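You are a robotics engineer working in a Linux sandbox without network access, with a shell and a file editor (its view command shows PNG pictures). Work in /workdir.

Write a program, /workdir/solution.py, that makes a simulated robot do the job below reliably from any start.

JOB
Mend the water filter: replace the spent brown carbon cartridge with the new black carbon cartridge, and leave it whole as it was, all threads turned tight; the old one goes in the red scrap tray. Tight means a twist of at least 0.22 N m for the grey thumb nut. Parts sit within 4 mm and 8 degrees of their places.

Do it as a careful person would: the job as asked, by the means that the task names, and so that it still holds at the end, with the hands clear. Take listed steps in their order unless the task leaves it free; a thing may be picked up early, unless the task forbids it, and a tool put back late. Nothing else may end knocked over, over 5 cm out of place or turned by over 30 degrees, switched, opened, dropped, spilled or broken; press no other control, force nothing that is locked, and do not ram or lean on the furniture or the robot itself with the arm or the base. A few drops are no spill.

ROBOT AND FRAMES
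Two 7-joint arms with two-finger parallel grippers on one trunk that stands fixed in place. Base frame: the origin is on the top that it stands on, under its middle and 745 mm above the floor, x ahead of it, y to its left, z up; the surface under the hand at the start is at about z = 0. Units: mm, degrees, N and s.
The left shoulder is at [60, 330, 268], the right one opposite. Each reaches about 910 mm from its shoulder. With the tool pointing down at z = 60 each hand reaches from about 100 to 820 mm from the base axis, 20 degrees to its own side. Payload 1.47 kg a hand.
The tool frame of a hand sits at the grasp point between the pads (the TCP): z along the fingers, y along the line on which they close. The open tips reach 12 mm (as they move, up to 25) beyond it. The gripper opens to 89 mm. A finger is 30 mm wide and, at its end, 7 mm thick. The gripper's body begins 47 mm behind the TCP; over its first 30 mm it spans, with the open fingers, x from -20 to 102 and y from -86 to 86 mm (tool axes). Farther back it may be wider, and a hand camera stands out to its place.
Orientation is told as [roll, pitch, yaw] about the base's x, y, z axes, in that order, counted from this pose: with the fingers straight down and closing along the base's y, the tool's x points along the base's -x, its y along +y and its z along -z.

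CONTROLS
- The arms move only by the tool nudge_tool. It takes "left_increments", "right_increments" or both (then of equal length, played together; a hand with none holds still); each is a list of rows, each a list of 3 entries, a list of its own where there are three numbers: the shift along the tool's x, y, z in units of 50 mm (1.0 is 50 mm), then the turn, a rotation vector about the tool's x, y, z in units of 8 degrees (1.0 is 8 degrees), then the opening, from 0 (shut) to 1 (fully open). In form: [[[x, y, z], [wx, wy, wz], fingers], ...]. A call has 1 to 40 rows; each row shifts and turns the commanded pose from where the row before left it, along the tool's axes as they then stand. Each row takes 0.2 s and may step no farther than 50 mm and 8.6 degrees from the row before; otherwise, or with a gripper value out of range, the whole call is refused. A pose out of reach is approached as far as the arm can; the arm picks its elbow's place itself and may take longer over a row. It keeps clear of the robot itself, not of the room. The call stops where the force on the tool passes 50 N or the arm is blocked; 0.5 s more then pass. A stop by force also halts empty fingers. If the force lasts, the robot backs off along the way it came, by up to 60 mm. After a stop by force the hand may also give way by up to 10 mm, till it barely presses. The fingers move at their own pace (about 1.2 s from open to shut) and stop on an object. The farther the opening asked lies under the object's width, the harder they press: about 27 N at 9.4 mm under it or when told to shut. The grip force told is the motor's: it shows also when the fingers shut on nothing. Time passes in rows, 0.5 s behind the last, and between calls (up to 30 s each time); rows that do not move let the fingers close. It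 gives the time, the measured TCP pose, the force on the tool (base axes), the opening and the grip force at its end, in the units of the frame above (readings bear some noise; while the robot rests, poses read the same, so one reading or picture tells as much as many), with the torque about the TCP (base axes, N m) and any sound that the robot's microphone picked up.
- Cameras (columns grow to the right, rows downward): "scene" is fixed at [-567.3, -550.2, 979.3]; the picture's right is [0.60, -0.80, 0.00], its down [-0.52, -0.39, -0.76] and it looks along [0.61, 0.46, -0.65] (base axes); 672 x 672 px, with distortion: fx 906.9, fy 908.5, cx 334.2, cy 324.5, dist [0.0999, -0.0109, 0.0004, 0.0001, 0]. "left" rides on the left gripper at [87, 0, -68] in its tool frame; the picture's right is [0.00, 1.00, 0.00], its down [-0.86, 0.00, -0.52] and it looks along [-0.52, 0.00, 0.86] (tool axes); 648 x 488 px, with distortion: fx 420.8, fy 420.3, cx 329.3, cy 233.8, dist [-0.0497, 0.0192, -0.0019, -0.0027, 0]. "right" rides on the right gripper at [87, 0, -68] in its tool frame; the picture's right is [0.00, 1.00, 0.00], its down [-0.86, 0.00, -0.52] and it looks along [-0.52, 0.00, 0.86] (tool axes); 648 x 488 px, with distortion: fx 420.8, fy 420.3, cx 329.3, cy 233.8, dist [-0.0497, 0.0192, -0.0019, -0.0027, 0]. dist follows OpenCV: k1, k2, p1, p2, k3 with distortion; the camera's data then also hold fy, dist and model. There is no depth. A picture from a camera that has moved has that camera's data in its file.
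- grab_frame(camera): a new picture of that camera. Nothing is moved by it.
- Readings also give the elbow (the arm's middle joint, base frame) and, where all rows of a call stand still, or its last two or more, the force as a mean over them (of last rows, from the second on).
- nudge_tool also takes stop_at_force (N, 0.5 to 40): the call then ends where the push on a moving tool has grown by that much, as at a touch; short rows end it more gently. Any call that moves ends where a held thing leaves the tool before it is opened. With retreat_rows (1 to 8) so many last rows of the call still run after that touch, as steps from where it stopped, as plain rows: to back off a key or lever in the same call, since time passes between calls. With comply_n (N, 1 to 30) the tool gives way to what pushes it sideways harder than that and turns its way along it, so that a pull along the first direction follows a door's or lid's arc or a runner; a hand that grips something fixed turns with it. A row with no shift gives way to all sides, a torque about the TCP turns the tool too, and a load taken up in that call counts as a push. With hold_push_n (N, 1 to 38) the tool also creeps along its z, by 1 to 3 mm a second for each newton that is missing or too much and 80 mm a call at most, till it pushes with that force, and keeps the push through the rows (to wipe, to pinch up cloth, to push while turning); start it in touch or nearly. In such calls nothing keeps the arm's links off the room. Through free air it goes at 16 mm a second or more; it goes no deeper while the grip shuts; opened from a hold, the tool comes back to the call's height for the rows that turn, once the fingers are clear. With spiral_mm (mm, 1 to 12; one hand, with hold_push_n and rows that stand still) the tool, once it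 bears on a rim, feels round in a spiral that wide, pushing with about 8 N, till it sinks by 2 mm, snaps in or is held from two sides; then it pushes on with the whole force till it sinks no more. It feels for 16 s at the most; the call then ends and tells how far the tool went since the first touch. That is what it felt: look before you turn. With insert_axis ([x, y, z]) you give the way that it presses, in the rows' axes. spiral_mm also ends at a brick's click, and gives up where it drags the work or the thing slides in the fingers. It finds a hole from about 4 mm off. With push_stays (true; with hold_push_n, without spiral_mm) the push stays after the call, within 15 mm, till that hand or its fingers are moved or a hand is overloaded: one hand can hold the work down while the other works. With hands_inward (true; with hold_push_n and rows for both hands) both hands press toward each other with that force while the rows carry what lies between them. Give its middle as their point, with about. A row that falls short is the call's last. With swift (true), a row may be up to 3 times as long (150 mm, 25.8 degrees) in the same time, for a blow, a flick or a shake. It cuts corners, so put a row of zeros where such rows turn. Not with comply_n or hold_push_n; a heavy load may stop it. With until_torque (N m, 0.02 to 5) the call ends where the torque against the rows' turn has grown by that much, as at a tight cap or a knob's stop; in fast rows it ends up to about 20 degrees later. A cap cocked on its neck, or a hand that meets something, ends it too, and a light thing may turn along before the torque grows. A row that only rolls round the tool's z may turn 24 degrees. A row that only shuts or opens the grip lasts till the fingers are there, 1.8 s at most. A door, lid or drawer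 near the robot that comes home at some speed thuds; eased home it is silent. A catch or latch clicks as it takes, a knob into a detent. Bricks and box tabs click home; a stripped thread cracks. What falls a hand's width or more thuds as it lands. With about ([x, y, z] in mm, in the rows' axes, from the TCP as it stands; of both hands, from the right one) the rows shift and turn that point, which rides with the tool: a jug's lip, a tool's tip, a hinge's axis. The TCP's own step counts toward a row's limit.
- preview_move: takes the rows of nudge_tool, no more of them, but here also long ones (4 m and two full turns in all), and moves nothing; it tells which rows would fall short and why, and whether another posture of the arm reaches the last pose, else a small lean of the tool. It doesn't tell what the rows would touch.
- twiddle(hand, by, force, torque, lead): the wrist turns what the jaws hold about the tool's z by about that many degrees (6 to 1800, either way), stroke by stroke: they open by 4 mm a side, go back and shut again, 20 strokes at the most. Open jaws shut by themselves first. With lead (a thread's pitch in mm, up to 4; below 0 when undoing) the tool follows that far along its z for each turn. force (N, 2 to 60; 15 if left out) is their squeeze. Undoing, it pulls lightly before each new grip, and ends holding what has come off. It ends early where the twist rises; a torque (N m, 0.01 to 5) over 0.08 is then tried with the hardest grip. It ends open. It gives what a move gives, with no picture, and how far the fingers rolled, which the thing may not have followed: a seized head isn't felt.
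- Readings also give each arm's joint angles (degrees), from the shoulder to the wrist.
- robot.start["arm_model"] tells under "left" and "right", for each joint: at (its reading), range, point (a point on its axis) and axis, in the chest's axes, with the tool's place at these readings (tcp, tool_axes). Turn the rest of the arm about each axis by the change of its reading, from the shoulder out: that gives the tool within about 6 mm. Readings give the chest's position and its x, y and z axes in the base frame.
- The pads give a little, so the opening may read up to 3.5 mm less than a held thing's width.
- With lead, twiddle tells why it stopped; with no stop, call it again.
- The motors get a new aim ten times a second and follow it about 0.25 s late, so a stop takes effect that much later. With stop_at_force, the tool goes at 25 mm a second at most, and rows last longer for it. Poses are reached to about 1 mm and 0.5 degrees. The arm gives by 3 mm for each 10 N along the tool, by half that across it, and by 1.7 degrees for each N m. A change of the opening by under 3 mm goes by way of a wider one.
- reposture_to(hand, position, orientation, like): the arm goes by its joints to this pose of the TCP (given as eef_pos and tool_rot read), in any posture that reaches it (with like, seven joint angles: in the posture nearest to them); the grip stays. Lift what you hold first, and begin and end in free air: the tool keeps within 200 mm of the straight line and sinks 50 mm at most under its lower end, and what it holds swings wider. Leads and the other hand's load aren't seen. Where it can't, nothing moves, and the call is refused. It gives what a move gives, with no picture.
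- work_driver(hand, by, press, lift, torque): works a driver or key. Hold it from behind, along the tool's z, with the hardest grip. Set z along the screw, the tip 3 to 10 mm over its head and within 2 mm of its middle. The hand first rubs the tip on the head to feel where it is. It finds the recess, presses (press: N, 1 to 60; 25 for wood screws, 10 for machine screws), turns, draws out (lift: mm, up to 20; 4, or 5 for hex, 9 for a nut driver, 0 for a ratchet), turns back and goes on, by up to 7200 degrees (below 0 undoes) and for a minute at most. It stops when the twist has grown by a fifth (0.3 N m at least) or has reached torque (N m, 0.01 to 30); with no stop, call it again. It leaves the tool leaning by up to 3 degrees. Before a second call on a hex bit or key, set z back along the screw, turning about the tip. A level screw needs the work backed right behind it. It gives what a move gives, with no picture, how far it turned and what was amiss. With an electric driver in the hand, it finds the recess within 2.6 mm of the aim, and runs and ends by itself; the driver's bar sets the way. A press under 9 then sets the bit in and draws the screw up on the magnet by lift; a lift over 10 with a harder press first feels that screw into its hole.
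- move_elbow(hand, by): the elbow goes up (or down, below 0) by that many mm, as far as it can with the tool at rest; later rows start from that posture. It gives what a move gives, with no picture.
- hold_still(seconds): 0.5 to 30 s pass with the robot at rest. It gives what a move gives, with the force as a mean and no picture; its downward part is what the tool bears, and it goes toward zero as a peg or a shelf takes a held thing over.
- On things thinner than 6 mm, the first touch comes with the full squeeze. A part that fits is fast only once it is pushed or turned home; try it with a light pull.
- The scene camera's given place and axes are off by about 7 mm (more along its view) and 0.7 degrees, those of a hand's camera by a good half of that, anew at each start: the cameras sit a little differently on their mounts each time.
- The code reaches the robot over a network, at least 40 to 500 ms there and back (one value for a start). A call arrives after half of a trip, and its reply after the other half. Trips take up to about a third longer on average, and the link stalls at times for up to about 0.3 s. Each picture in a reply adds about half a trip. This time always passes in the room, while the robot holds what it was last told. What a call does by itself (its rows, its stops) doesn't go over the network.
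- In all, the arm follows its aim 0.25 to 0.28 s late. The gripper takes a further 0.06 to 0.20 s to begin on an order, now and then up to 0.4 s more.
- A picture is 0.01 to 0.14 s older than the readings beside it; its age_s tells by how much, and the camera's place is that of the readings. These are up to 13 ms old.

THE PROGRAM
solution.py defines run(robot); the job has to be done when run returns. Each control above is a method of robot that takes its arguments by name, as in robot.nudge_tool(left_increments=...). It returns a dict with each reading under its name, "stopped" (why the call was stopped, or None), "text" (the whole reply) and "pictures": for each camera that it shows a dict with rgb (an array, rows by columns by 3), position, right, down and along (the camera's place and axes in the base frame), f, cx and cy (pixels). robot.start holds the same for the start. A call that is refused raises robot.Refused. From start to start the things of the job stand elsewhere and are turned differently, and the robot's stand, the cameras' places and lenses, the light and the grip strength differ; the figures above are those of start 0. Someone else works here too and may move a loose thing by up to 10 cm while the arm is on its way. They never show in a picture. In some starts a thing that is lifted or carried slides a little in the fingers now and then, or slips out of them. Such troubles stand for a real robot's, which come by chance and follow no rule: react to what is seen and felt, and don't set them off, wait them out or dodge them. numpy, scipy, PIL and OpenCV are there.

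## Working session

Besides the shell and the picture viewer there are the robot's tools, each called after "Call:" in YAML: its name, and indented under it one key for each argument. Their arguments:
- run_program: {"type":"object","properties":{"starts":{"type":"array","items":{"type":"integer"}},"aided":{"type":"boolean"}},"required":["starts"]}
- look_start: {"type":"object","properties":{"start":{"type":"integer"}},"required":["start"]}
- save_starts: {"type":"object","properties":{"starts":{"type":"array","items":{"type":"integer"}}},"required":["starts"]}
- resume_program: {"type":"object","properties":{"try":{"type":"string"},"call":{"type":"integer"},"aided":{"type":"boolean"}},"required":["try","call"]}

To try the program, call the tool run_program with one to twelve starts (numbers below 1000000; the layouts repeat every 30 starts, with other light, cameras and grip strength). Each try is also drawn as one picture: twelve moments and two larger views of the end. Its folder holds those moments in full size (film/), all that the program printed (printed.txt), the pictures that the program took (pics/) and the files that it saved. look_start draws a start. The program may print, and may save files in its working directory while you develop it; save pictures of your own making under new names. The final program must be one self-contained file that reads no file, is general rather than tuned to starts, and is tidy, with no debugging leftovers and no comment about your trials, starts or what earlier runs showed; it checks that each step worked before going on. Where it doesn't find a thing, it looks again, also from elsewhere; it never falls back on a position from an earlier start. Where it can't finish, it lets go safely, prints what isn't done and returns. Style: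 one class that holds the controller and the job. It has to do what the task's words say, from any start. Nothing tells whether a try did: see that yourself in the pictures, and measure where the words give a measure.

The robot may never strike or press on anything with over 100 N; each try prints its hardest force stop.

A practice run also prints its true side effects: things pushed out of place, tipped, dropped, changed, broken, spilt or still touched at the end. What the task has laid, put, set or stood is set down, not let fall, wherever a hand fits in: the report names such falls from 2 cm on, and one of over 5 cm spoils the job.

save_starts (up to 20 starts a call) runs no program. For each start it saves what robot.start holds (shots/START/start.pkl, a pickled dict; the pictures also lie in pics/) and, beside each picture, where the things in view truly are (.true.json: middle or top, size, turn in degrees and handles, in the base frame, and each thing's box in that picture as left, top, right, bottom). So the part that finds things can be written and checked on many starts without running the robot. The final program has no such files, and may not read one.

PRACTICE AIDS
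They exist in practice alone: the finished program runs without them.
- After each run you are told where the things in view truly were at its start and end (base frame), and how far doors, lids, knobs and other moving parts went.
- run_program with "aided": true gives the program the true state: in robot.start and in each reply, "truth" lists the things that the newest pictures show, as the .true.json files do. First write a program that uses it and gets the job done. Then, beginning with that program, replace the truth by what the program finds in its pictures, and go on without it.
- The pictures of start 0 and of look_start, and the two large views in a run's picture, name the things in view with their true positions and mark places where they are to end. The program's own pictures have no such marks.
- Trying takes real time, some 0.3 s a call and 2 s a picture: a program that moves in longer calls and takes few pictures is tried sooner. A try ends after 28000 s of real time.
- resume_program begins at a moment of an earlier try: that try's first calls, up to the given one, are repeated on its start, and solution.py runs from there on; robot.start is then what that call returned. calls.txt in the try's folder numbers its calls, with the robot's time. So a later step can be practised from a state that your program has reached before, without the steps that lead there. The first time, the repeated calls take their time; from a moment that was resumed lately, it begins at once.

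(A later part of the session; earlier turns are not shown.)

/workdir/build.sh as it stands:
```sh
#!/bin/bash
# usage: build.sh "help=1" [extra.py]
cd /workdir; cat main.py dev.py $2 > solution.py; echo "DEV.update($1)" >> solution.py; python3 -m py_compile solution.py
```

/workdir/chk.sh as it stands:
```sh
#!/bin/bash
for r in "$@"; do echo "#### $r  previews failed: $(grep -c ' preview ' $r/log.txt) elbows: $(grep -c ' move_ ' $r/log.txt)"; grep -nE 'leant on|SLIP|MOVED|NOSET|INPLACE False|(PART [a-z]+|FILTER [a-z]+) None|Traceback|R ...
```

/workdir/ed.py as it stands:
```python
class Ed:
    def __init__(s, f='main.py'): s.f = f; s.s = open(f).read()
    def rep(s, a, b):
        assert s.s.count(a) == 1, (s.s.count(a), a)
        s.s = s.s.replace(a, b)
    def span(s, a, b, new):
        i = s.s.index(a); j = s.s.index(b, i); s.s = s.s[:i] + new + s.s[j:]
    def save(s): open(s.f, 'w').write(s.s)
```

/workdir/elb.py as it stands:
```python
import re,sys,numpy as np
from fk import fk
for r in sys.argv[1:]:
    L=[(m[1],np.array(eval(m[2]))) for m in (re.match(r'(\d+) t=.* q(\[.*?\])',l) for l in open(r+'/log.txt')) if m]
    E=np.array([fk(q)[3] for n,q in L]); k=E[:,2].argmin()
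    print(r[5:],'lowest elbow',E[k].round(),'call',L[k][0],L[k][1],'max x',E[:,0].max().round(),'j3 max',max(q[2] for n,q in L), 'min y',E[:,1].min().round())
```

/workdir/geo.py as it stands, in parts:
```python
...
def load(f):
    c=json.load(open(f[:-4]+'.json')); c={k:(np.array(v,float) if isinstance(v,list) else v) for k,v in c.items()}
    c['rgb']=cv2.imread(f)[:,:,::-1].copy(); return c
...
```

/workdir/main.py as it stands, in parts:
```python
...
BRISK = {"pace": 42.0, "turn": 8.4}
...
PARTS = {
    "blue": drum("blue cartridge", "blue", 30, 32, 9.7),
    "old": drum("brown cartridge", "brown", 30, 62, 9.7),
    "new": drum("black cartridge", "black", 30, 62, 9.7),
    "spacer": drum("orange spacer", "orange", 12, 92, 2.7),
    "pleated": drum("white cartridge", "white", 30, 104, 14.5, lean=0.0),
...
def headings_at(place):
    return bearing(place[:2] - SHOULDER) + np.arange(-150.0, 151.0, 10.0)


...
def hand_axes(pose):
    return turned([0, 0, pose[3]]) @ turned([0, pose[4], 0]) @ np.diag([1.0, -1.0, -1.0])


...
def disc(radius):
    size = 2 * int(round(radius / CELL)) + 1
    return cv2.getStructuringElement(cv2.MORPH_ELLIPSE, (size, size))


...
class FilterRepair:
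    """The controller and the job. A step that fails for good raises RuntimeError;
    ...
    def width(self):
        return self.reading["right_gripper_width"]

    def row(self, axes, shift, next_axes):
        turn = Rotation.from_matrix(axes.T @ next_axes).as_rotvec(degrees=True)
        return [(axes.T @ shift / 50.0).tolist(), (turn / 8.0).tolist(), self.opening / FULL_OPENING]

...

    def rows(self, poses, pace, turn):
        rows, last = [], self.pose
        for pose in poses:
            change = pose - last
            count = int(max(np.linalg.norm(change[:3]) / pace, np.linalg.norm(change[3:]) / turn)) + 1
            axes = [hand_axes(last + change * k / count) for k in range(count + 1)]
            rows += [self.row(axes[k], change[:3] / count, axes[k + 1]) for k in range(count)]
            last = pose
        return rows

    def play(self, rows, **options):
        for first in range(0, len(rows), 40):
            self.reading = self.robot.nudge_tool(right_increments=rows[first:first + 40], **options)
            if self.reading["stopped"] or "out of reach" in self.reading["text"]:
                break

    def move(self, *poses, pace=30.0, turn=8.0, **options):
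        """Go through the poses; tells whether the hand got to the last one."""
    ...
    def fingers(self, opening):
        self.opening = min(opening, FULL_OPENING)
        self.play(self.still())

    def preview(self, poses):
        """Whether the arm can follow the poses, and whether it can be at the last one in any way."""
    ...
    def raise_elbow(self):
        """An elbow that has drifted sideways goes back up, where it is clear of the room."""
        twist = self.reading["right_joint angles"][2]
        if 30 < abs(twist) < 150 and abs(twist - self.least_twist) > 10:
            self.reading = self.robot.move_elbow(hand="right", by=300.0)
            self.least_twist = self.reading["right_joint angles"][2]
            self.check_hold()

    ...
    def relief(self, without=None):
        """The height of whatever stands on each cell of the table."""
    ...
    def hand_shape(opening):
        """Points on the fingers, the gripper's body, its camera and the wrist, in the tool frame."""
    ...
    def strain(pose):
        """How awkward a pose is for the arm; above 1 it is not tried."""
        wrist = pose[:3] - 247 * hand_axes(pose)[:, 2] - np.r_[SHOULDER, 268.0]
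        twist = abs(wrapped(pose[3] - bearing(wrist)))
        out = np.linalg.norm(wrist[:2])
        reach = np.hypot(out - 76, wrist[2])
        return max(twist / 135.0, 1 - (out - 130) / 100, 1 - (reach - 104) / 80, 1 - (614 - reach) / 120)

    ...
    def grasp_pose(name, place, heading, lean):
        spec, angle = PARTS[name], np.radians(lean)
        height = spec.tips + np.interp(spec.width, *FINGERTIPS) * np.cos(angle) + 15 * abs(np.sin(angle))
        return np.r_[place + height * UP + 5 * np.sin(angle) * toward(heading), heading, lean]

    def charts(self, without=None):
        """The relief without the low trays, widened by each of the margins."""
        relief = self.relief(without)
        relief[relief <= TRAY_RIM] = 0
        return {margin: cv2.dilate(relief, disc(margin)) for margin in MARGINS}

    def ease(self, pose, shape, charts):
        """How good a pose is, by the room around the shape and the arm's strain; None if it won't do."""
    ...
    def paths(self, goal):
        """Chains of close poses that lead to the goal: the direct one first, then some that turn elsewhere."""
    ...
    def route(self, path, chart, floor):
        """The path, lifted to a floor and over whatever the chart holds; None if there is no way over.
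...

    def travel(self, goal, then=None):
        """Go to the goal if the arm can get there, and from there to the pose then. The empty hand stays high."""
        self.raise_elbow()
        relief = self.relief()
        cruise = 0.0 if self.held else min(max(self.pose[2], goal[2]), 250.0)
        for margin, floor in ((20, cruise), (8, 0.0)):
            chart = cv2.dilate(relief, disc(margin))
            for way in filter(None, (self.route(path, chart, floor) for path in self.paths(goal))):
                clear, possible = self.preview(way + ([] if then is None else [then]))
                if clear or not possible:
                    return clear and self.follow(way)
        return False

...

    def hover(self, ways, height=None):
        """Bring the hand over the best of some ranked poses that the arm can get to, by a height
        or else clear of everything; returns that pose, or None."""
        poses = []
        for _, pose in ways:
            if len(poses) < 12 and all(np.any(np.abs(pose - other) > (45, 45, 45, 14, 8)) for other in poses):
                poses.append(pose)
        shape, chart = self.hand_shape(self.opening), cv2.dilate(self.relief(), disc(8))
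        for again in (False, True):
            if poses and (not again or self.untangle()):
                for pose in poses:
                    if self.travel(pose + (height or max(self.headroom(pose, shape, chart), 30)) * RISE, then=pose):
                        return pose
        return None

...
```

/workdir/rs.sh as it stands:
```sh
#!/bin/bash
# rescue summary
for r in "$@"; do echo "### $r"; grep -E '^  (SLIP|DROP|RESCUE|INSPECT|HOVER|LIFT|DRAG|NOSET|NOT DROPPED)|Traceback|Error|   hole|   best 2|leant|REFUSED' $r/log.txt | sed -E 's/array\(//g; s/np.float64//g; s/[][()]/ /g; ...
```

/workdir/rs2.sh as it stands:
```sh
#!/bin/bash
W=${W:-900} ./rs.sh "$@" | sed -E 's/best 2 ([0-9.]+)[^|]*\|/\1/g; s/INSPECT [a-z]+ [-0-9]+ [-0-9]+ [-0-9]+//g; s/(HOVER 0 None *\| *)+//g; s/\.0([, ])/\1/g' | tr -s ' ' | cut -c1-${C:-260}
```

Call:
run_program:
  starts: [1,8,9,13,22,4]
  aided: true

```text
start 1: the program ran to its end; ended at 785 s after 546 calls; force stops 0; side effects: none; picture: runs/040_start1/film.png
truly, at the start (base frame, mm): water filter base middle [216.0, -37.0, 91.0], turned -78.0 degrees; blue mineral cartridge middle [205.0, -39.0, 47.0], turned -78.0 degrees; new black carbon cartridge middle [232.0, -242.0, 19.0], turned 91.0 degrees; orange spacer disc middle [205.0, -39.0, 98.0], turned -78.0 degrees; white pleated cartridge middle [205.0, -39.0, 119.0], turned -78.0 degrees; clear filter housing middle [205.0, -39.0, 94.0], turned -78.0 degrees; grey thumb nut middle [205.0, -39.0, 163.0], turned -78.0 degrees; yellow end cap middle [205.0, -39.0, 180.0], turned -78.0 degrees; spent brown carbon cartridge middle [205.0, -39.0, 77.0], turned -78.0 degrees; water filter leaflet middle [469.0, 9.0, 133.0], turned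 -87.0 degrees; green tray middle [232.0, -242.0, 6.0], turned -89.0 degrees; red scrap tray middle [261.0, 190.0, 6.0], turned -90.0 degrees
truly, at the end (base frame, mm): water filter base middle [216.0, -37.0, 91.0], turned -78.0 degrees; blue mineral cartridge middle [205.0, -40.0, 47.0], turned -78.0 degrees; new black carbon cartridge middle [205.0, -39.0, 77.0], turned 178.0 degrees; orange spacer disc middle [205.0, -40.0, 98.0], turned -67.0 degrees; white pleated cartridge middle [206.0, -40.0, 119.0], turned -78.0 degrees; clear filter housing middle [206.0, -39.0, 94.0], turned -50.0 degrees; grey thumb nut middle [205.0, -39.0, 163.0], turned 51.0 degrees; yellow end cap middle [205.0, -39.0, 180.0], turned -77.0 degrees; water filter leaflet middle [469.0, 9.0, 133.0], turned -87.0 degrees; green tray middle [232.0, -242.0, 6.0], turned -89.0 degrees; red scrap tray middle [261.0, 190.0, 6.0], turned -90.0 degrees
the housing slipped out of the fingers
the thumb nut slipped out of the fingers
Trying again: fault.
The filter is mended.

start 8: the program ran to its end; ended at 802 s after 533 calls; force stops 0; side effects: none; picture: runs/040_start8/film.png
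truly, at the start (base frame, mm): water filter base middle [195.0, 9.0, 91.0], turned -60.0 degrees; blue mineral cartridge middle [185.0, 4.0, 47.0], turned -60.0 degrees; new black carbon cartridge middle [296.0, -239.0, 19.0], turned -77.0 degrees; clear filter housing middle [185.0, 4.0, 94.0], turned -60.0 degrees; grey thumb nut middle [185.0, 4.0, 163.0], turned -60.0 degrees; yellow end cap middle [185.0, 4.0, 180.0], turned -60.0 degrees; spent brown carbon cartridge middle [185.0, 4.0, 77.0], turned -60.0 degrees; purifier scrap top [261.0, 221.0, 4.0], turned -84.0 degrees; water filter leaflet middle [478.0, 70.0, 133.0], turned -83.0 degrees; red scrap tray middle [261.0, 221.0, 6.0], turned -84.0 degrees; green tray middle [261.0, -219.0, 6.0], turned -88.0 degrees
truly, at the end (base frame, mm): water filter base middle [195.0, 10.0, 91.0], turned -58.0 degrees; blue mineral cartridge middle [185.0, 4.0, 47.0], turned -58.0 degrees; new black carbon cartridge middle [185.0, 4.0, 77.0], turned 52.0 degrees; orange spacer disc middle [185.0, 4.0, 98.0], turned -68.0 degrees; clear filter housing middle [185.0, 3.0, 94.0], turned -60.0 degrees; grey thumb nut middle [185.0, 4.0, 163.0], turned 60.0 degrees; yellow end cap middle [185.0, 4.0, 180.0], turned -61.0 degrees; spent brown carbon cartridge middle [262.0, 220.0, 19.0], turned 102.0 degrees; purifier scrap top [261.0, 221.0, 4.0], turned -84.0 degrees; water filter leaflet middle [478.0, 70.0, 133.0], turned -83.0 degrees; red scrap tray middle [261.0, 221.0, 6.0], turned -84.0 degrees; green tray middle [261.0, -219.0, 6.0], turned -88.0 degrees
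the thumb nut slipped out of the fingers
Trying again: fault.
The filter is mended.

start 9: the program ran to its end; ended at 898 s after 581 calls; force stops 0; side effects: none; picture: runs/040_start9/film.png
truly, at the start (base frame, mm): water filter base middle [192.0, 68.0, 91.0], turned -108.0 degrees; blue mineral cartridge middle [181.0, 72.0, 47.0], turned -108.0 degrees; new black carbon cartridge middle [210.0, -76.0, 15.0], turned -54.0 degrees; orange spacer disc middle [181.0, 72.0, 98.0], turned -108.0 degrees; white pleated cartridge middle [181.0, 72.0, 119.0], turned -108.0 degrees; clear filter housing middle [181.0, 72.0, 94.0], turned -108.0 degrees; grey thumb nut middle [181.0, 72.0, 163.0], turned -108.0 degrees; yellow end cap middle [181.0, 72.0, 180.0], turned -108.0 degrees; spent brown carbon cartridge middle [181.0, 72.0, 77.0], turned -108.0 degrees; purifier scrap top [230.0, 283.0, 4.0], turned -100.0 degrees; water filter leaflet middle [442.0, 80.0, 133.0], turned -96.0 degrees; red scrap tray middle [230.0, 283.0, 6.0], turned -100.0 degrees
truly, at the end (base frame, mm): water filter base middle [193.0, 68.0, 91.0], turned -108.0 degrees; blue mineral cartridge middle [182.0, 71.0, 47.0], turned -108.0 degrees; new black carbon cartridge middle [182.0, 71.0, 77.0], turned 139.0 degrees; orange spacer disc middle [182.0, 70.0, 98.0], turned -112.0 degrees; white pleated cartridge middle [181.0, 72.0, 119.0], turned -108.0 degrees; clear filter housing middle [182.0, 71.0, 94.0], turned -107.0 degrees; grey thumb nut middle [182.0, 71.0, 163.0], turned -69.0 degrees; yellow end cap middle [182.0, 71.0, 180.0], turned -109.0 degrees; spent brown carbon cartridge middle [218.0, 263.0, 19.0], turned 63.0 degrees; purifier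 scrap top [230.0, 283.0, 4.0], turned -100.0 degrees; water filter leaflet middle [442.0, 80.0, 133.0], turned -96.0 degrees; red scrap tray middle [230.0, 283.0, 6.0], turned -100.0 degrees; green tray middle [175.0, -215.0, 6.0], turned -84.0 degrees
the orange spacer slipped out of the fingers
the thumb nut slipped out of the fingers
Trying again: fault.
The filter is mended.

start 13: the program ran to its end; ended at 911 s after 540 calls; force stops 0; side effects: none; picture: runs/040_start13/film.png
truly, at the start (base frame, mm): water filter base middle [175.0, 54.0, 91.0], turned -125.0 degrees; blue mineral cartridge middle [166.0, 60.0, 47.0], turned -125.0 degrees; new black carbon cartridge middle [25.0, -198.0, 15.0], turned 137.0 degrees; orange spacer disc middle [166.0, 60.0, 98.0], turned -125.0 degrees; white pleated cartridge middle [166.0, 60.0, 119.0], turned -125.0 degrees; clear filter housing middle [166.0, 60.0, 94.0], turned -125.0 degrees; grey thumb nut middle [166.0, 60.0, 163.0], turned -125.0 degrees; yellow end cap middle [166.0, 60.0, 180.0], turned -125.0 degrees; spent brown carbon cartridge middle [166.0, 60.0, 77.0], turned -125.0 degrees; water filter leaflet middle [438.0, 119.0, 133.0], turned -84.0 degrees; green tray middle [224.0, -144.0, 6.0], turned -97.0 degrees; red scrap tray middle [213.0, 261.0, 6.0], turned -81.0 degrees
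truly, at the end (base frame, mm): water filter base middle [175.0, 54.0, 91.0], turned -124.0 degrees; blue mineral cartridge middle [165.0, 60.0, 47.0], turned -124.0 degrees; new black carbon cartridge middle [166.0, 60.0, 77.0], turned 157.0 degrees; orange spacer disc middle [166.0, 60.0, 98.0], turned 177.0 degrees; white pleated cartridge middle [166.0, 61.0, 119.0], turned -124.0 degrees; clear filter housing middle [166.0, 61.0, 94.0], turned -124.0 degrees; grey thumb nut middle [165.0, 60.0, 163.0], turned 92.0 degrees; yellow end cap middle [165.0, 60.0, 180.0], turned -122.0 degrees; water filter leaflet middle [438.0, 119.0, 133.0], turned -84.0 degrees; red scrap tray middle [213.0, 261.0, 6.0], turned -81.0 degrees; green tray middle [224.0, -144.0, 6.0], turned -97.0 degrees
the thumb nut slipped out of the fingers
Trying again: fault.
The filter is mended.

start 22: the program ran to its end; ended at 777 s after 560 calls; force stops 0; side effects: none; picture: runs/040_start22/film.png
truly, at the start (base frame, mm): water filter base middle [193.0, -45.0, 91.0], turned -52.0 degrees; blue mineral cartridge middle [184.0, -52.0, 47.0], turned -52.0 degrees; new black carbon cartridge middle [121.0, -240.0, 15.0], turned 5.0 degrees; orange spacer disc middle [184.0, -52.0, 98.0], turned -52.0 degrees; clear filter housing middle [184.0, -52.0, 94.0], turned -52.0 degrees; grey thumb nut middle [184.0, -52.0, 163.0], turned -52.0 degrees; yellow end cap middle [184.0, -52.0, 180.0], turned -52.0 degrees; spent brown carbon cartridge middle [184.0, -52.0, 77.0], turned -52.0 degrees; purifier scrap top [266.0, 243.0, 4.0], turned -93.0 degrees; water filter leaflet middle [463.0, -29.0, 133.0], turned -94.0 degrees; red scrap tray middle [266.0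, 243.0, 6.0], turned -93.0 degrees; green tray middle [263.0, -245.0, 6.0], turned -86.0 degrees
truly, at the end (base frame, mm): water filter base middle [193.0, -46.0, 91.0], turned -52.0 degrees; blue mineral cartridge middle [184.0, -52.0, 47.0], turned -52.0 degrees; new black carbon cartridge middle [184.0, -53.0, 77.0], turned 174.0 degrees; orange spacer disc middle [184.0, -52.0, 98.0], turned 108.0 degrees; clear filter housing middle [183.0, -52.0, 94.0], turned -52.0 degrees; grey thumb nut middle [184.0, -52.0, 163.0], turned 164.0 degrees; yellow end cap middle [184.0, -52.0, 180.0], turned -52.0 degrees; spent brown carbon cartridge middle [267.0, 239.0, 19.0], turned 35.0 degrees; purifier scrap top [266.0, 243.0, 4.0], turned -93.0 degrees; water filter leaflet middle [464.0, -29.0, 133.0], turned -94.0 degrees; green tray middle [263.0, -245.0, 6.0], turned -86.0 degrees; red scrap tray middle [266.0, 243.0, 6.0], turned -93.0 degrees
the thumb nut slipped out of the fingers
Trying again: fault.
The filter is mended.

start 4: the program ran to its end; ended at 909 s after 607 calls; force stops 2, the hardest at 72 N; side effects: none; picture: runs/040_start4/film.png
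truly, at the start (base frame, mm): water filter base middle [218.0, -26.0, 91.0], turned -59.0 degrees; blue mineral cartridge middle [208.0, -31.0, 47.0], turned -59.0 degrees; new black carbon cartridge middle [162.0, -240.0, 15.0], turned -163.0 degrees; orange spacer disc middle [208.0, -31.0, 98.0], turned -59.0 degrees; white pleated cartridge middle [208.0, -31.0, 119.0], turned -59.0 degrees; clear filter housing middle [208.0, -31.0, 94.0], turned -59.0 degrees; grey thumb nut middle [208.0, -31.0, 163.0], turned -59.0 degrees; yellow end cap middle [208.0, -31.0, 180.0], turned -59.0 degrees; spent brown carbon cartridge middle [208.0, -31.0, 77.0], turned -59.0 degrees; purifier scrap top [265.0, 175.0, 4.0], turned -116.0 degrees; water filter leaflet middle [498.0, 16.0, 133.0], turned -90.0 degrees; green tray middle [262.0, -268.0, 6.0], turned -101.0 degrees; red scrap tray middle [265.0, 175.0, 6.0], turned -116.0 degrees
truly, at the end (base frame, mm): water filter base middle [218.0, -26.0, 91.0], turned -59.0 degrees; blue mineral cartridge middle [209.0, -31.0, 47.0], turned -59.0 degrees; new black carbon cartridge middle [208.0, -31.0, 77.0], turned 60.0 degrees; orange spacer disc middle [209.0, -31.0, 98.0], turned -60.0 degrees; white pleated cartridge middle [208.0, -30.0, 119.0], turned -59.0 degrees; clear filter housing middle [208.0, -31.0, 94.0], turned -64.0 degrees; grey thumb nut middle [208.0, -31.0, 163.0], turned 164.0 degrees; yellow end cap middle [208.0, -31.0, 180.0], turned -83.0 degrees; spent brown carbon cartridge middle [265.0, 176.0, 19.0], turned 100.0 degrees; purifier scrap top [265.0, 175.0, 4.0], turned -116.0 degrees; red scrap tray middle [265.0, 175.0, 6.0], turned -116.0 degrees; water filter leaflet middle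 [498.0, 16.0, 133.0], turned -90.0 degrees; green tray middle [262.0, -268.0, 6.0], turned -101.0 degrees
the thumb nut slipped out of the fingers
Trying again: fault.
The filter is mended.
```

```bash
cd /workdir && grep -n -iE "passed|50 N|blocked|backed|overload" runs/040_start4/log.txt | cut -c1-420; ./chk.sh runs/040_start4 | cut -c1-200
```

```text
45:45 t=56/50 nudge right_i=14 p[207.8, -31.1, 259.8] r[0, 0, -116] F[-0.6, 0.1, -0.6] T0.01 w69.9 q[56, -28, 6, 138, 3, 70, -3] e551 
46:46 t=56/50 nudge right_i=1 p[207.8, -31.2, 259.8] r[0, 0, -116] F[-0.2, -0.1, 0.2] T0.0 w69.9 q[56, -28, 6, 138, 3, 70, -3] e551 
267:258 t=400/473 nudge right_i=24 p[36.5, -200.4, 223.7] r[0, -35, -166] F[-0.7, 20.7, -6.6] T0.58 w83.7 q[56, -59, -2, 162, 21, 102, 41] e466 stopped in row 5 (right hand): the arm was blocked (arm near the robot's body); the commanded pose is now the measured one
268:259 t=401/474 nudge right_i=19 p[48.1, -198.8, 224.2] r[-3, -35, -161] F[6.4, 1.6, -0.9] T0.32 w89.1 q[42, -55, 7, 160, 24, 106, 26] e478 stopped in row 1 (right hand): the force on the tool passed its limit at 72 N (the readings are from after the stop); the commanded pose is now the measured one
269:261 t=403/475 nudge right_i=24 p[51.7, -194.8, 249.9] r[-5, -34, -159] F[3.2, 2.9, -0.1] T0.16 w89.1 q[42, -56, 6, 156, 24, 108, 26] e477 stopped in row 3 (right hand): the force on the tool passed its limit at 66 N (the readings are from after the stop); the commanded pose is now the measured one
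270:262 t=406/478 nudge right_i=11 p[50.6, -202.9, 315.8] r[-5, -36, -160] F[0.5, 0.4, 0.1] T-0.02 w88.9 q[58, -55, -8, 146, 20, 114, 41] e480 stopped in row 9 (right hand): the arm was blocked (arm near the robot's body); the commanded pose is now the measured one
320:315 t=493/550 nudge right_i=34 p[160.7, -198.7, 68.6] r[0, -30, -175] F[0.2, 0.5, -0.2] T-0.04 w53.6 q[47, -22, -14, 168, 11, 60, 23] e560 
#### runs/040_start4  previews failed: 1 elbows: 5
240: PART new None true [ 77. -189. 0.] guess [ 163.1 -239.4 0. ] tilt 0 q (0.81,0.88)
479: SLIP nut [209. -30. 208. 64. 0.]
 row 14 (row 14: the arm would meet the robot's body; short by 5.0 mm and 0.0 degrees)
fingers rolled: 8.0 | strokes: 2 | stopped: the twist at the wrist rose to the torque asked for
040_start4 lowest elbow [-186. -462.  372.] call 245 [ 34 -78  33 167  32  88 -12] max x 165.0 j3 max 54 min y -592.0
```

```bash
cd /workdir && sed -n '232,285p' runs/040_start4/log.txt | sed -E 's/nudge right_i=//; s/, /,/g' | cut -c1-260; grep -l "blocked\|passed its limit" runs/*/log.txt | while read f; do echo $f $(grep -c "arm was blocked\|passed its limit" $f); done | awk '$2>0'
```

```text
228 t=334/403 13 p[209.2,-31.8,249.6] r[0,0,-26] F[0.3,0.5,0.2] T0.02 w88.4 q[31,-32,27,139,15,70,-104] e540 
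229 t=335/403 1 p[209.3,-31.6,249.5] r[0,0,-26] F[0.1,-0.3,0.1] T0.0 w88.4 q[31,-32,27,139,15,70,-104] e541 
230 photo
  FILTER blue [208.8 -31.3   0. ] blue [209. -32.  32.] base [218.0,-26.0,91.0] -59.0
232 t=341/408 26 p[163.6,-236.8,79.7] r[0,-35,-139] F[0.6,0.2,-0.1] T-0.02 w73.5 q[-8,-28,54,162,19,73,-18] e542 
233 t=343/409 move_ hand=right by=300.0 p[163.7,-237.0,79.7] r[0,-35,-139] F[0.9,-0.2,-0.2] T0.0 w73.5 q[10,-21,34,163,11,71,-10] e557 right hand out of reach,approached as far as the arm can: row 1
234 t=344/410 1 p[163.8,-236.7,79.8] r[0,-35,-139] F[-0.5,0.9,-0.4] T-0.01 w73.5 q[10,-21,34,163,11,71,-10] e559 
235 photo
  PART new None true [  77. -189.    0.] guess [ 163.1 -239.4    0. ] tilt 0 q (0.81,0.88)
237 t=348/414 13 p[197.9,-209.9,203.2] r[0,0,-139] F[0.4,-0.1,-0.4] T-0.04 w88.5 q[18,-68,18,166,16,82,-18] e422 
238 t=349/414 1 p[197.9,-209.9,203.2] r[0,0,-139] F[-0.4,0.3,0.1] T-0.02 w88.5 q[18,-68,18,165,16,82,-18] e422 
239 photo
  PART new [  77.1 -189.3    0. ] true [  77. -189.    0.] guess [ 163.1 -239.4    0. ] tilt 0 q (1.0,1.0)
  HOVER 0 None [] []
  RESCUE new call 239
241 t=352/417 10 p[103.8,-153.0,270.7] r[0,0,-127] F[-0.3,-0.2,0.3] T-0.01 w88.5 q[30,-73,25,153,24,98,-12] e399 
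242 t=353/418 1 p[104.0,-152.9,270.7] r[0,0,-127] F[0.7,-0.3,-0.3] T-0.02 w88.5 q[30,-73,25,153,24,98,-12] e399 
243 photo
   best 1 1.44  (array([  76.,-189.,  13.]),array([-0.01,-0.01, 1.  ]))
245 t=359/425 5 p[104.9,-154.3,181.5] r[0,0,-127] F[-0.5,0.7,1.4] T0.01 w88.5 q[34,-78,33,167,32,88,-12] e373 
246 t=360/426 1 p[104.8,-154.4,181.4] r[0,0,-127] F[-0.2,1.0,0.5] T0.01 w88.5 q[34,-78,33,167,32,88,-12] e373 
247 photo
249 t=363/428 11 p[59.5,-147.8,182.4] r[0,0,-66] F[0.6,0.1,-0.1] T0.03 w88.5 q[55,-74,29,168,28,84,-53] e393 
250 t=364/430 1 p[59.5,-147.8,182.4] r[0,0,-66] F[0.5,-1.4,0.0] T0.03 w88.5 q[55,-74,29,168,28,84,-52] e396 
251 photo
   best 2 1.39  (array([  77.,-189.,  14.]),array([-0.02,-0.03, 1.  ]))
  INSPECT new [  76. -189.    0.] (array([  76.7,-188.9,  15. ]),0,0) true [77.0,-189.0,15.0] 0 -165.0
  HOVER 0 None [] []
  HOVER 0 None [] []
  DRAG
253 t=390/464 27 p[96.3,-205.8,88.2] r[0,-35,-166] F[0.3,0.7,-0.1] T0.02 w0.0 q[39,-31,5,171,20,72,18] e546 
  HOVER 33 [  95. -204.   59.   13.   35.] [1] [1]
254 t=393/466 8 stop_at=4.0 p[95.7,-204.6,58.6] r[0,-35,-166] F[0.0,-1.1,1.3] T-0.02 w0.0 q[40,-24,6,173,22,64,16] e555 stopped in row 8 (right hand): the force on the tool changed by as much as was asked; the commanded pose now lies on the row's line,as far a
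255 t=396/470 16 hold_pu=5.0 p[36.3,-203.5,58.3] r[0,-35,-166] F[1.4,0.0,4.1] T0.01 w0.0 q[60,-36,-1,181,26,63,27] e536 right hand out of reach,approached as far as the arm can: row 14 (row 14: the arm would meet the robot's body; short by 5.0 mm and 0.0 degre
256 t=398/472 5 p[35.8,-204.8,97.3] r[0,-35,-166] F[-0.8,0.4,0.0] T0.01 w0.0 q[57,-48,-1,179,23,76,32] e505 
258 t=400/473 24 p[36.5,-200.4,223.7] r[0,-35,-166] F[-0.7,20.7,-6.6] T0.58 w83.7 q[56,-59,-2,162,21,102,41] e466 stopped in row 5 (right hand): the arm was blocked (arm near the robot's body); the commanded pose is now the measured one
259 t=401/474 19 p[48.1,-198.8,224.2] r[-3,-35,-161] F[6.4,1.6,-0.9] T0.32 w89.1 q[42,-55,7,160,24,106,26] e478 stopped in row 1 (right hand): the force on the tool passed its limit at 72 N (the readings are from after the stop); the commanded pose is now the 
261 t=403/475 24 p[51.7,-194.8,249.9] r[-5,-34,-159] F[3.2,2.9,-0.1] T0.16 w89.1 q[42,-56,6,156,24,108,26] e477 stopped in row 3 (right hand): the force on the tool passed its limit at 66 N (the readings are from after the stop); the commanded pose is now the 
262 t=406/478 11 p[50.6,-202.9,315.8] r[-5,-36,-160] F[0.5,0.4,0.1] T-0.02 w88.9 q[58,-55,-8,146,20,114,41] e480 stopped in row 9 (right hand): the arm was blocked (arm near the robot's body); the commanded pose is now the measured one
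264 t=412/481 26 p[0.7,-184.5,250.7] r[2,3,-38] F[-0.4,0.0,-1.1] T0.02 w88.9 q[106,-76,4,162,4,90,-36] e389 
265 t=413/481 1 p[0.5,-184.3,251.0] r[2,3,-38] F[0.1,-0.6,0.2] T0.03 w88.9 q[106,-76,4,162,4,90,-36] e389 
266 photo
   best 1 1.80  (array([  22.,-188.,  14.]),array([-0.05, 0.03, 1.  ]))
268 t=417/487 5 p[-11.7,-147.0,187.5] r[2,3,-45] F[0.4,-0.3,0.1] T0.0 w88.9 q[104,-67,7,170,7,73,-30] e432 
270 t=419/488 7 p[-22.6,-175.4,180.5] r[3,2,-15] F[0.9,0.1,0.5] T0.01 w88.9 q[114,-74,4,173,4,77,-50] e398 
271 t=420/489 1 p[-22.6,-175.4,180.6] r[3,2,-15] F[-0.1,0.2,0.1] T0.0 w88.9 q[114,-74,4,173,4,77,-50] e398 
272 photo
274 t=425/493 16 p[33.2,-144.1,181.7] r[-2,4,-105] F[0.2,-0.2,-0.6] T0.02 w88.9 q[82,-71,14,171,15,76,9] e410 
275 t=426/493 1 p[33.1,-144.1,181.8] r[-2,4,-105] F[0.2,0.4,0.3] T-0.01 w88.9 q[82,-71,14,171,15,76,9] e410 
276 photo
   best 2 1.68  (array([  22.,-187.,  14.]),array([-0.07, 0.01, 1.  ]))
  INSPECT new [  22. -188.    0.] (array([  21.8,-187.4,  15. ]),0,0) true [22.0,-188.0,15.0] 0 -165.0
278 t=432/501 13 p[210.8,-36.6,252.6] r[-3,3,-117] F[0.9,0.5,0.2] T0.02 w88.9 q[66,-31,-5,142,0,66,-1] e547 
280 t=434/502 6 p[207.4,-31.4,250.9] r[-1,4,-87] F[1.0,0.3,-0.8] T-0.02 w88.9 q[72,-30,-9,142,-2,66,-28] e544 
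runs/011_start31/log.txt 5
runs/012_start32/log.txt 10
runs/012_start33/log.txt 3
runs/012_start35/log.txt 5
runs/016_start55/log.txt 1
runs/021_start115/log.txt 1
runs/040_start4/log.txt 4
```

```bash
cd /workdir && ls runs/040_start4/*.pkl | head -30; cat > t22.py <<'E'
import pickle,sys,numpy as np,cv2
from types import SimpleNamespace
import main as M
from main import *
st=pickle.load(open(sys.argv[1],'rb'))
R=SimpleNamespace(start={'right_eef_pos':[300,0,300],'right_tool_rot':[0,0,0],'right_gripper_width':89})
s=FilterRepair(R); s.__dict__.update(st)
print({k:v.round() for k,v in s.lying.items()}, s.axis.round(), s.spout, s.tray.round(), s.stack)
rel=s.relief()
im=cv2.applyColorMap(np.uint8(np.clip(rel,0,255)),cv2.COLORMAP_JET)
im=cv2.resize(im[::-1,::-1],None,fx=3,fy=3,interpolation=cv2.INTER_NEAREST); cv2.imwrite('t.png',im)
name=sys.argv[2]; place=s.lying[name]
ch=s.charts(name)
for lean in (35,20,10,0,-20):
  out=[]
  for h in headings_at(place):
    p=s.grasp_pose(name,place,h,lean); e=s.ease(p,s.hand_shape(PARTS[name].width+18),ch)
    out.append('%d:%.1f%s'%(h,s.strain(p),'' if e is None else '*'))
  print(lean,' '.join(out))
E
python3 t22.py runs/040_start4/rescue239.pkl new
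```

```text
runs/040_start4/events.pkl
runs/040_start4/rescue239.pkl
runs/040_start4/rescue285.pkl
runs/040_start4/slip459.pkl
runs/040_start4/state0.pkl
runs/040_start4/state1.pkl
runs/040_start4/state10.pkl
runs/040_start4/state11.pkl
runs/040_start4/state2.pkl
runs/040_start4/state3.pkl
runs/040_start4/state4.pkl
runs/040_start4/state5.pkl
runs/040_start4/state6.pkl
runs/040_start4/state7.pkl
runs/040_start4/state8.pkl
runs/040_start4/state9.pkl
{'cap': array([184.,  89.,   0.]), 'nut': array([ 71., 104.,   0.]), 'housing': array([  89., -104.,    0.]), 'pleated': array([ 392., -312.,    0.]), 'spacer': array([ 217., -391.,    0.]), 'old': array([265., 176.,   4.]), 'new': array([  77., -189.,    0.])} [209. -31.   0.] -3.0 [264. 175.   4.] ['blue']
35 -66:1.9 -56:1.8 -46:1.6 -36:1.4 -26:1.1 -16:0.9 -6:0.7 3:0.5 13:0.3 23:0.2 33:0.2 43:0.1 53:0.1 63:0.1 73:0.0 83:0.0 93:0.0 103:0.1 113:0.1 123:0.1 133:0.2 143:0.2 153:0.3 163:0.5 173:0.7 183:0.9 193:1.1 203:1.4 213:1.6 223:1.8 233:1.9
20 -66:2.3 -56:2.1 -46:1.9 -36:1.7 -26:1.5 -16:1.3 -6:1.2 3:1.0 13:0.9 23:0.8 33:0.7 43:0.6 53:0.5 63:0.4 73:0.4 83:0.4 93:0.4 103:0.4 113:0.5 123:0.6 133:0.7 143:0.8 153:0.9 163:1.0 173:1.2 183:1.3 193:1.5 203:1.7 213:1.9 223:2.1 233:2.3
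10 -66:1.9 -56:1.8 -46:1.8 -36:1.7 -26:1.6 -16:1.5 -6:1.4 3:1.3 13:1.2 23:1.1 33:1.1 43:1.0 53:1.0 63:1.0 73:0.9 83:0.9 93:0.9 103:1.0 113:1.0 123:1.0 133:1.1 143:1.1 153:1.2 163:1.3 173:1.4 183:1.5 193:1.6 203:1.7 213:1.8 223:1.8 233:1.9
0 -66:1.5 -56:1.5 -46:1.5 -36:1.5 -26:1.5 -16:1.5 -6:1.5 3:1.5 13:1.5 23:1.5 33:1.5 43:1.5 53:1.5 63:1.5 73:1.5 83:1.5 93:1.5 103:1.5 113:1.5 123:1.5 133:1.5 143:1.5 153:1.5 163:1.5 173:1.5 183:1.5 193:1.5 203:1.5 213:1.5 223:1.5 233:1.5
-20 -66:1.2 -56:1.1 -46:1.1 -36:1.1 -26:1.0 -16:1.0 -6:1.2 3:1.3 13:1.5 23:1.7 33:1.9 43:2.1 53:2.3 63:2.2 73:2.1 83:2.0 93:2.1 103:2.2 113:2.3 123:2.1 133:1.9 143:1.7 153:1.5 163:1.3 173:1.2 183:1.0 193:1.0 203:1.1 213:1.1 223:1.1 233:1.2
```

View /workdir/t.png

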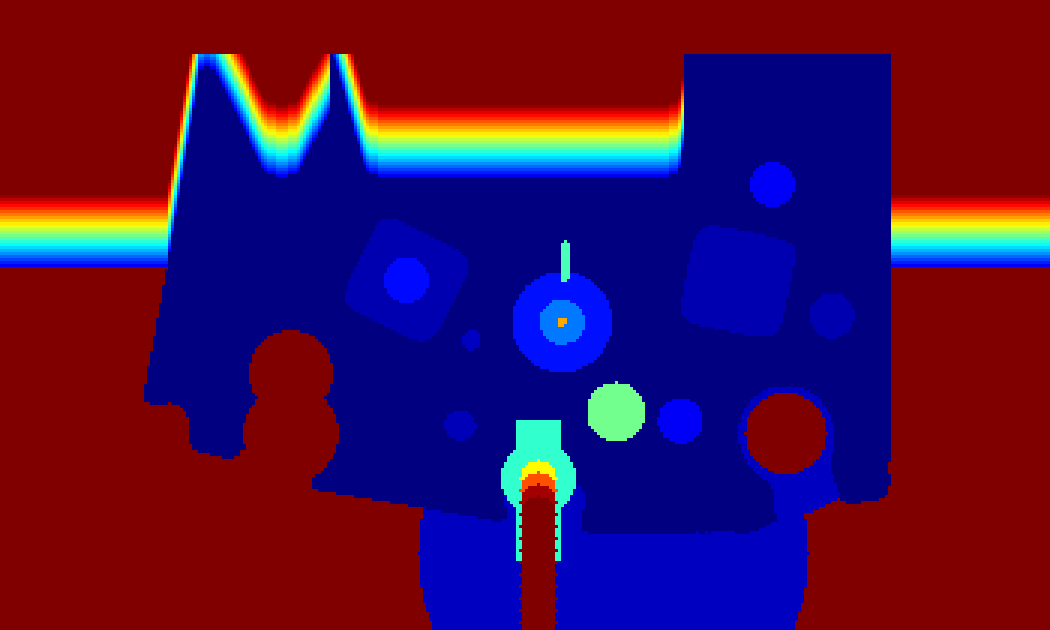

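```bash
cd /workdir && python3 - <<'E'
from ed import Ed
e=Ed('main.py')
e.span('    def rows(self, poses, pace, turn):','    def play(self','''    def chain(self, poses, pace, turn):
        """The poses from the present one on, with so many between them that each step is one row."""
        chain = [self.pose]
        for pose in poses:
            change = pose - chain[-1]
            count = int(max(np.linalg.norm(change[:3]) / pace, np.linalg.norm(change[3:]) / turn)) + 1
            chain += list(np.linspace(chain[-1], pose, count + 1)[1:])
        return chain

    def rows(self, poses, pace, turn):
        chain = self.chain(poses, pace, turn)
        return [self.row(hand_axes(pose), (onward - pose)[:3], hand_axes(onward))
                for pose, onward in zip(chain, chain[1:])]

''')
e.span('    def travel(self, goal, then=None):','    def hover(self','''    def way_to(self, goal, then):
        """A way to the goal that the arm can follow, on to the pose then too, or None. The empty hand stays high."""
        relief = self.relief()
        cruise = 0.0 if self.held else min(max(self.pose[2], goal[2]), 250.0)
        for margin, floor in ((20, cruise), (8, 0.0)):
            chart = cv2.dilate(relief, disc(margin))
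            for way in filter(None, (self.route(path, chart, floor) for path in self.paths(goal))):
                clear, possible = self.preview(way + ([] if then is None else [then]))
                if clear or not possible:
                    return way if clear else None
        return None

    def follow(self, way):
        """Go along a way; where something stops the arm, go back the way it came."""
        chain = self.chain(way, **BRISK)
        if self.move(*way, **BRISK):
            self.raise_elbow()
            return True
        if self.reading["stopped"]:
            self.bumps += 1
            gaps = np.linalg.norm(np.array(chain[1:]) - self.pose, axis=1)
            self.move(*chain[np.argmax(gaps < gaps.min() + 10)::-1], pace=20.0)
            if self.bumps > 2:
                raise RuntimeError("something unseen is in the arm's way")
        return False

    def travel(self, goal, then=None):
        """Go to the goal if the arm can get there. The fingers open wider only once it is there."""
        self.raise_elbow()
        opening, widens = self.opening, self.opening > self.width() + 5
        if widens:
            self.opening = self.width()
        way = self.way_to(goal, then)
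        arrived = way is not None and self.follow(way)
        self.opening = opening
        if arrived and widens:
            self.fingers(opening)
        return arrived

''')
e.save()
E
awk 'length>120' main.py; grep -n "self.opening = " main.py; ./build.sh "state='/workdir/runs/040_start4/rescue239.pkl',call=239,until=7"; sed -n '236,242p' runs/040_start4/calls.txt | cut -c1-150
```

```text
185:        self.opening = FULL_OPENING
275:        self.opening = min(opening, FULL_OPENING)
492:            self.opening = self.width()
495:        self.opening = opening
865:                self.opening = FULL_OPENING
1010:            self.opening = max(spec.width + 18, 70.0)
1033:            self.opening = spec.width + 18
1278:        self.opening = self.width()
1479:            self.opening = width + 12
1556:        self.opening = 0.0
236 344.4 s preview_move
237 347.7 s nudge_tool
238 348.6 s nudge_tool
239 348.8 s grab_frame
240 349.4 s preview_move
241 352.1 s nudge_tool
242 353.0 s nudge_tool
```

```bash
cd /workdir && python3 - <<'E'
from ed import Ed
e=Ed('main.py')
e.rep('''        if widens:
            self.opening = self.width()
''','''        if widens:
            self.opening = max(self.width(), 0.0)
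''')
e.save()
E
./build.sh "state='/workdir/runs/040_start4/rescue239.pkl',call=239,until=7"; grep -n "state" rs2.sh | head
```

```text
(no output)
```

Call:
resume_program:
  try: "040_start4"
  call: 239
  aided: true

```text
start 4: the program ran to its end; ended at 1013 s after 384 calls; force stops 0; side effects: none; picture: runs/041_start4/film.png
truly, at the start (base frame, mm): water filter base middle [218.0, -26.0, 91.0], turned -59.0 degrees; blue mineral cartridge middle [208.0, -31.0, 47.0], turned -59.0 degrees; new black carbon cartridge middle [162.0, -240.0, 15.0], turned -163.0 degrees; orange spacer disc middle [208.0, -31.0, 98.0], turned -59.0 degrees; white pleated cartridge middle [208.0, -31.0, 119.0], turned -59.0 degrees; clear filter housing middle [208.0, -31.0, 94.0], turned -59.0 degrees; grey thumb nut middle [208.0, -31.0, 163.0], turned -59.0 degrees; yellow end cap middle [208.0, -31.0, 180.0], turned -59.0 degrees; spent brown carbon cartridge middle [208.0, -31.0, 77.0], turned -59.0 degrees; purifier scrap top [265.0, 175.0, 4.0], turned -116.0 degrees; water filter leaflet middle [498.0, 16.0, 133.0], turned -90.0 degrees; green tray middle [262.0, -268.0, 6.0], turned -101.0 degrees; red scrap tray middle [265.0, 175.0, 6.0], turned -116.0 degrees
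truly, at the end (base frame, mm): water filter base middle [219.0, -26.0, 91.0], turned -60.0 degrees; blue mineral cartridge middle [210.0, -32.0, 47.0], turned -60.0 degrees; new black carbon cartridge middle [210.0, -31.0, 77.0], turned 38.0 degrees; orange spacer disc middle [210.0, -31.0, 98.0], turned -61.0 degrees; white pleated cartridge middle [210.0, -31.0, 119.0], turned -59.0 degrees; clear filter housing middle [210.0, -31.0, 94.0], turned -61.0 degrees; grey thumb nut middle [210.0, -32.0, 163.0], turned -117.0 degrees; yellow end cap middle [210.0, -32.0, 180.0], turned -73.0 degrees; spent brown carbon cartridge middle [265.0, 176.0, 19.0], turned 100.0 degrees; purifier scrap top [265.0, 175.0, 4.0], turned -116.0 degrees; red scrap tray middle [265.0, 175.0, 6.0], turned -116.0 degrees; water filter leaflet middle [498.0, 16.0, 133.0], turned -90.0 degrees; green tray middle [262.0, -268.0, 6.0], turned -101.0 degrees
Trying again: dev stop.
the thumb nut slipped out of the fingers
The filter is mended.
```

```bash
cd /workdir; ./chk.sh runs/041_start4 | cut -c1-170; grep -n "STEP\|RESCUE\|DRAG\|HOVER" runs/041_start4/log.txt; sed -n '1,200p' runs/041_start4/log.txt | grep -A22 DRAG | sed -E 's/nudge right_i=//; s/, /,/g' | cut -c1-190 | head -70
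```

```text
#### runs/041_start4  previews failed: 0 elbows: 6
 row 14 (row 14: the arm would meet the robot's body; short by 5.0 mm and 0.0 degrees)
fingers rolled: 8.0 | strokes: 2 | stopped: the twist at the wrist rose to the torque asked for
041_start4 lowest elbow [  38. -599.  393.] call 263 [ 88 -75  14 160  14  95  10] max x 158.0 j3 max 50 min y -599.0
1:=== STEP 6 new install call 239
7:  HOVER 0 None [] []
8:  RESCUE new call 244
21:  HOVER 0 None [] []
22:  HOVER 0 None [] []
23:  DRAG
25:  HOVER 33 [  95. -204.   59.   13.   35.] [1] [1]
70:=== STEP 7 new install call 299
106:=== STEP 8 spacer install call 332
134:=== STEP 9 pleated install call 357
162:=== STEP 10 housing install call 382
193:=== STEP 11 nut install call 410
230:  HOVER 0 None [] []
231:  RESCUE nut call 441
233:  HOVER 1 [34. 68. 28. 75. 10.] [-62] [-62]
262:  HOVER 0 None [] []
263:  RESCUE nut call 468
266:  HOVER 363 [ 280. -147.   29.   90.  -50.] [-29] [-29]
293:  HOVER 0 None [] []
294:  RESCUE nut call 497
296:  HOVER 327 [ 398. -302.   32.  -44.   20.] [15] [15]
389:=== STEP 12 cap install call 590
  DRAG
258 t=398/54 27 p[95.6,-203.3,88.0] r[0,-35,-167] F[0.7,0.6,-0.7] T0.02 w0.0 q[37,-31,9,171,22,73,17] e546 
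  HOVER 33 [  95. -204.   59.   13.   35.] [1] [1]
259 t=401/56 8 stop_at=4.0 p[95.6,-204.6,58.5] r[0,-35,-167] F[-0.1,0.2,0.3] T0.0 w0.0 q[37,-24,9,173,24,64,15] e555 stopped in row 8 (right hand): the force on the tool changed by as much a
260 t=405/61 16 hold_pu=5.0 p[35.1,-203.7,58.6] r[0,-35,-167] F[1.9,0.7,4.6] T-0.03 w0.0 q[59,-36,0,181,27,64,27] e540 right hand out of reach,approached as far as the arm can: row 14 (row 1
261 t=406/62 4 p[35.6,-204.2,95.9] r[0,-35,-167] F[-0.3,-0.2,0.3] T0.01 w0.0 q[57,-47,0,179,24,76,32] e509 
263 t=412/65 22 p[1.7,-189.5,247.8] r[0,0,-98] F[-0.2,1.0,0.1] T-0.01 w0.0 q[88,-75,14,160,14,95,10] e394 
264 t=414/66 1 p[1.6,-189.4,247.8] r[0,0,-98] F[-0.1,-0.2,0.0] T0.03 w89.1 q[88,-75,14,160,14,95,10] e391 
265 t=414/67 1 p[1.6,-189.4,247.8] r[0,0,-98] F[-0.6,-0.4,-0.2] T-0.02 w89.1 q[88,-75,14,160,14,95,10] e391 
266 photo
   best 1 1.69  (array([  22.,-188.,  12.]),array([-0.01,-0.01, 1.  ]))
   best 1 0.95  (array([ -14.,-450.,  34.]),array([-0.01,-0.65, 0.76]))
268 t=419/72 7 p[32.2,-146.0,179.7] r[0,0,-105] F[0.2,0.8,0.0] T0.02 w89.1 q[81,-65,15,169,14,77,9] e438 
269 t=420/73 1 p[32.4,-146.1,180.1] r[0,0,-105] F[-0.4,-0.1,-0.1] T0.02 w89.1 q[81,-66,15,169,14,77,9] e435 
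270 photo
272 t=423/76 11 p[-10.0,-157.4,180.5] r[0,0,-45] F[-0.5,0.1,0.7] T0.0 w89.1 q[104,-64,8,169,7,75,-30] e442 
273 t=424/76 1 p[-10.0,-157.5,180.6] r[0,0,-45] F[0.5,-0.1,0.0] T-0.01 w89.1 q[104,-64,8,169,7,75,-30] e442 
274 photo
   best 2 1.68  (array([  22.,-188.,  14.]),array([-0.01,-0.03, 1.  ]))
  INSPECT new [  22. -188.    0.] (array([  21.8,-187.9,  15. ]),0,0) true [21.0,-188.0,15.0] 0 -165.0
276 t=431/83 14 p[209.7,-32.3,248.5] r[0,0,-56] F[-0.4,0.5,0.8] T0.02 w89.1 q[88,-30,-21,140,-11,69,-50] e547 
277 t=432/84 1 p[209.4,-32.4,248.5] r[0,0,-56] F[0.0,0.3,-0.3] T-0.06 w89.1 q[88,-30,-21,140,-11,69,-50] e546 
278 photo
```

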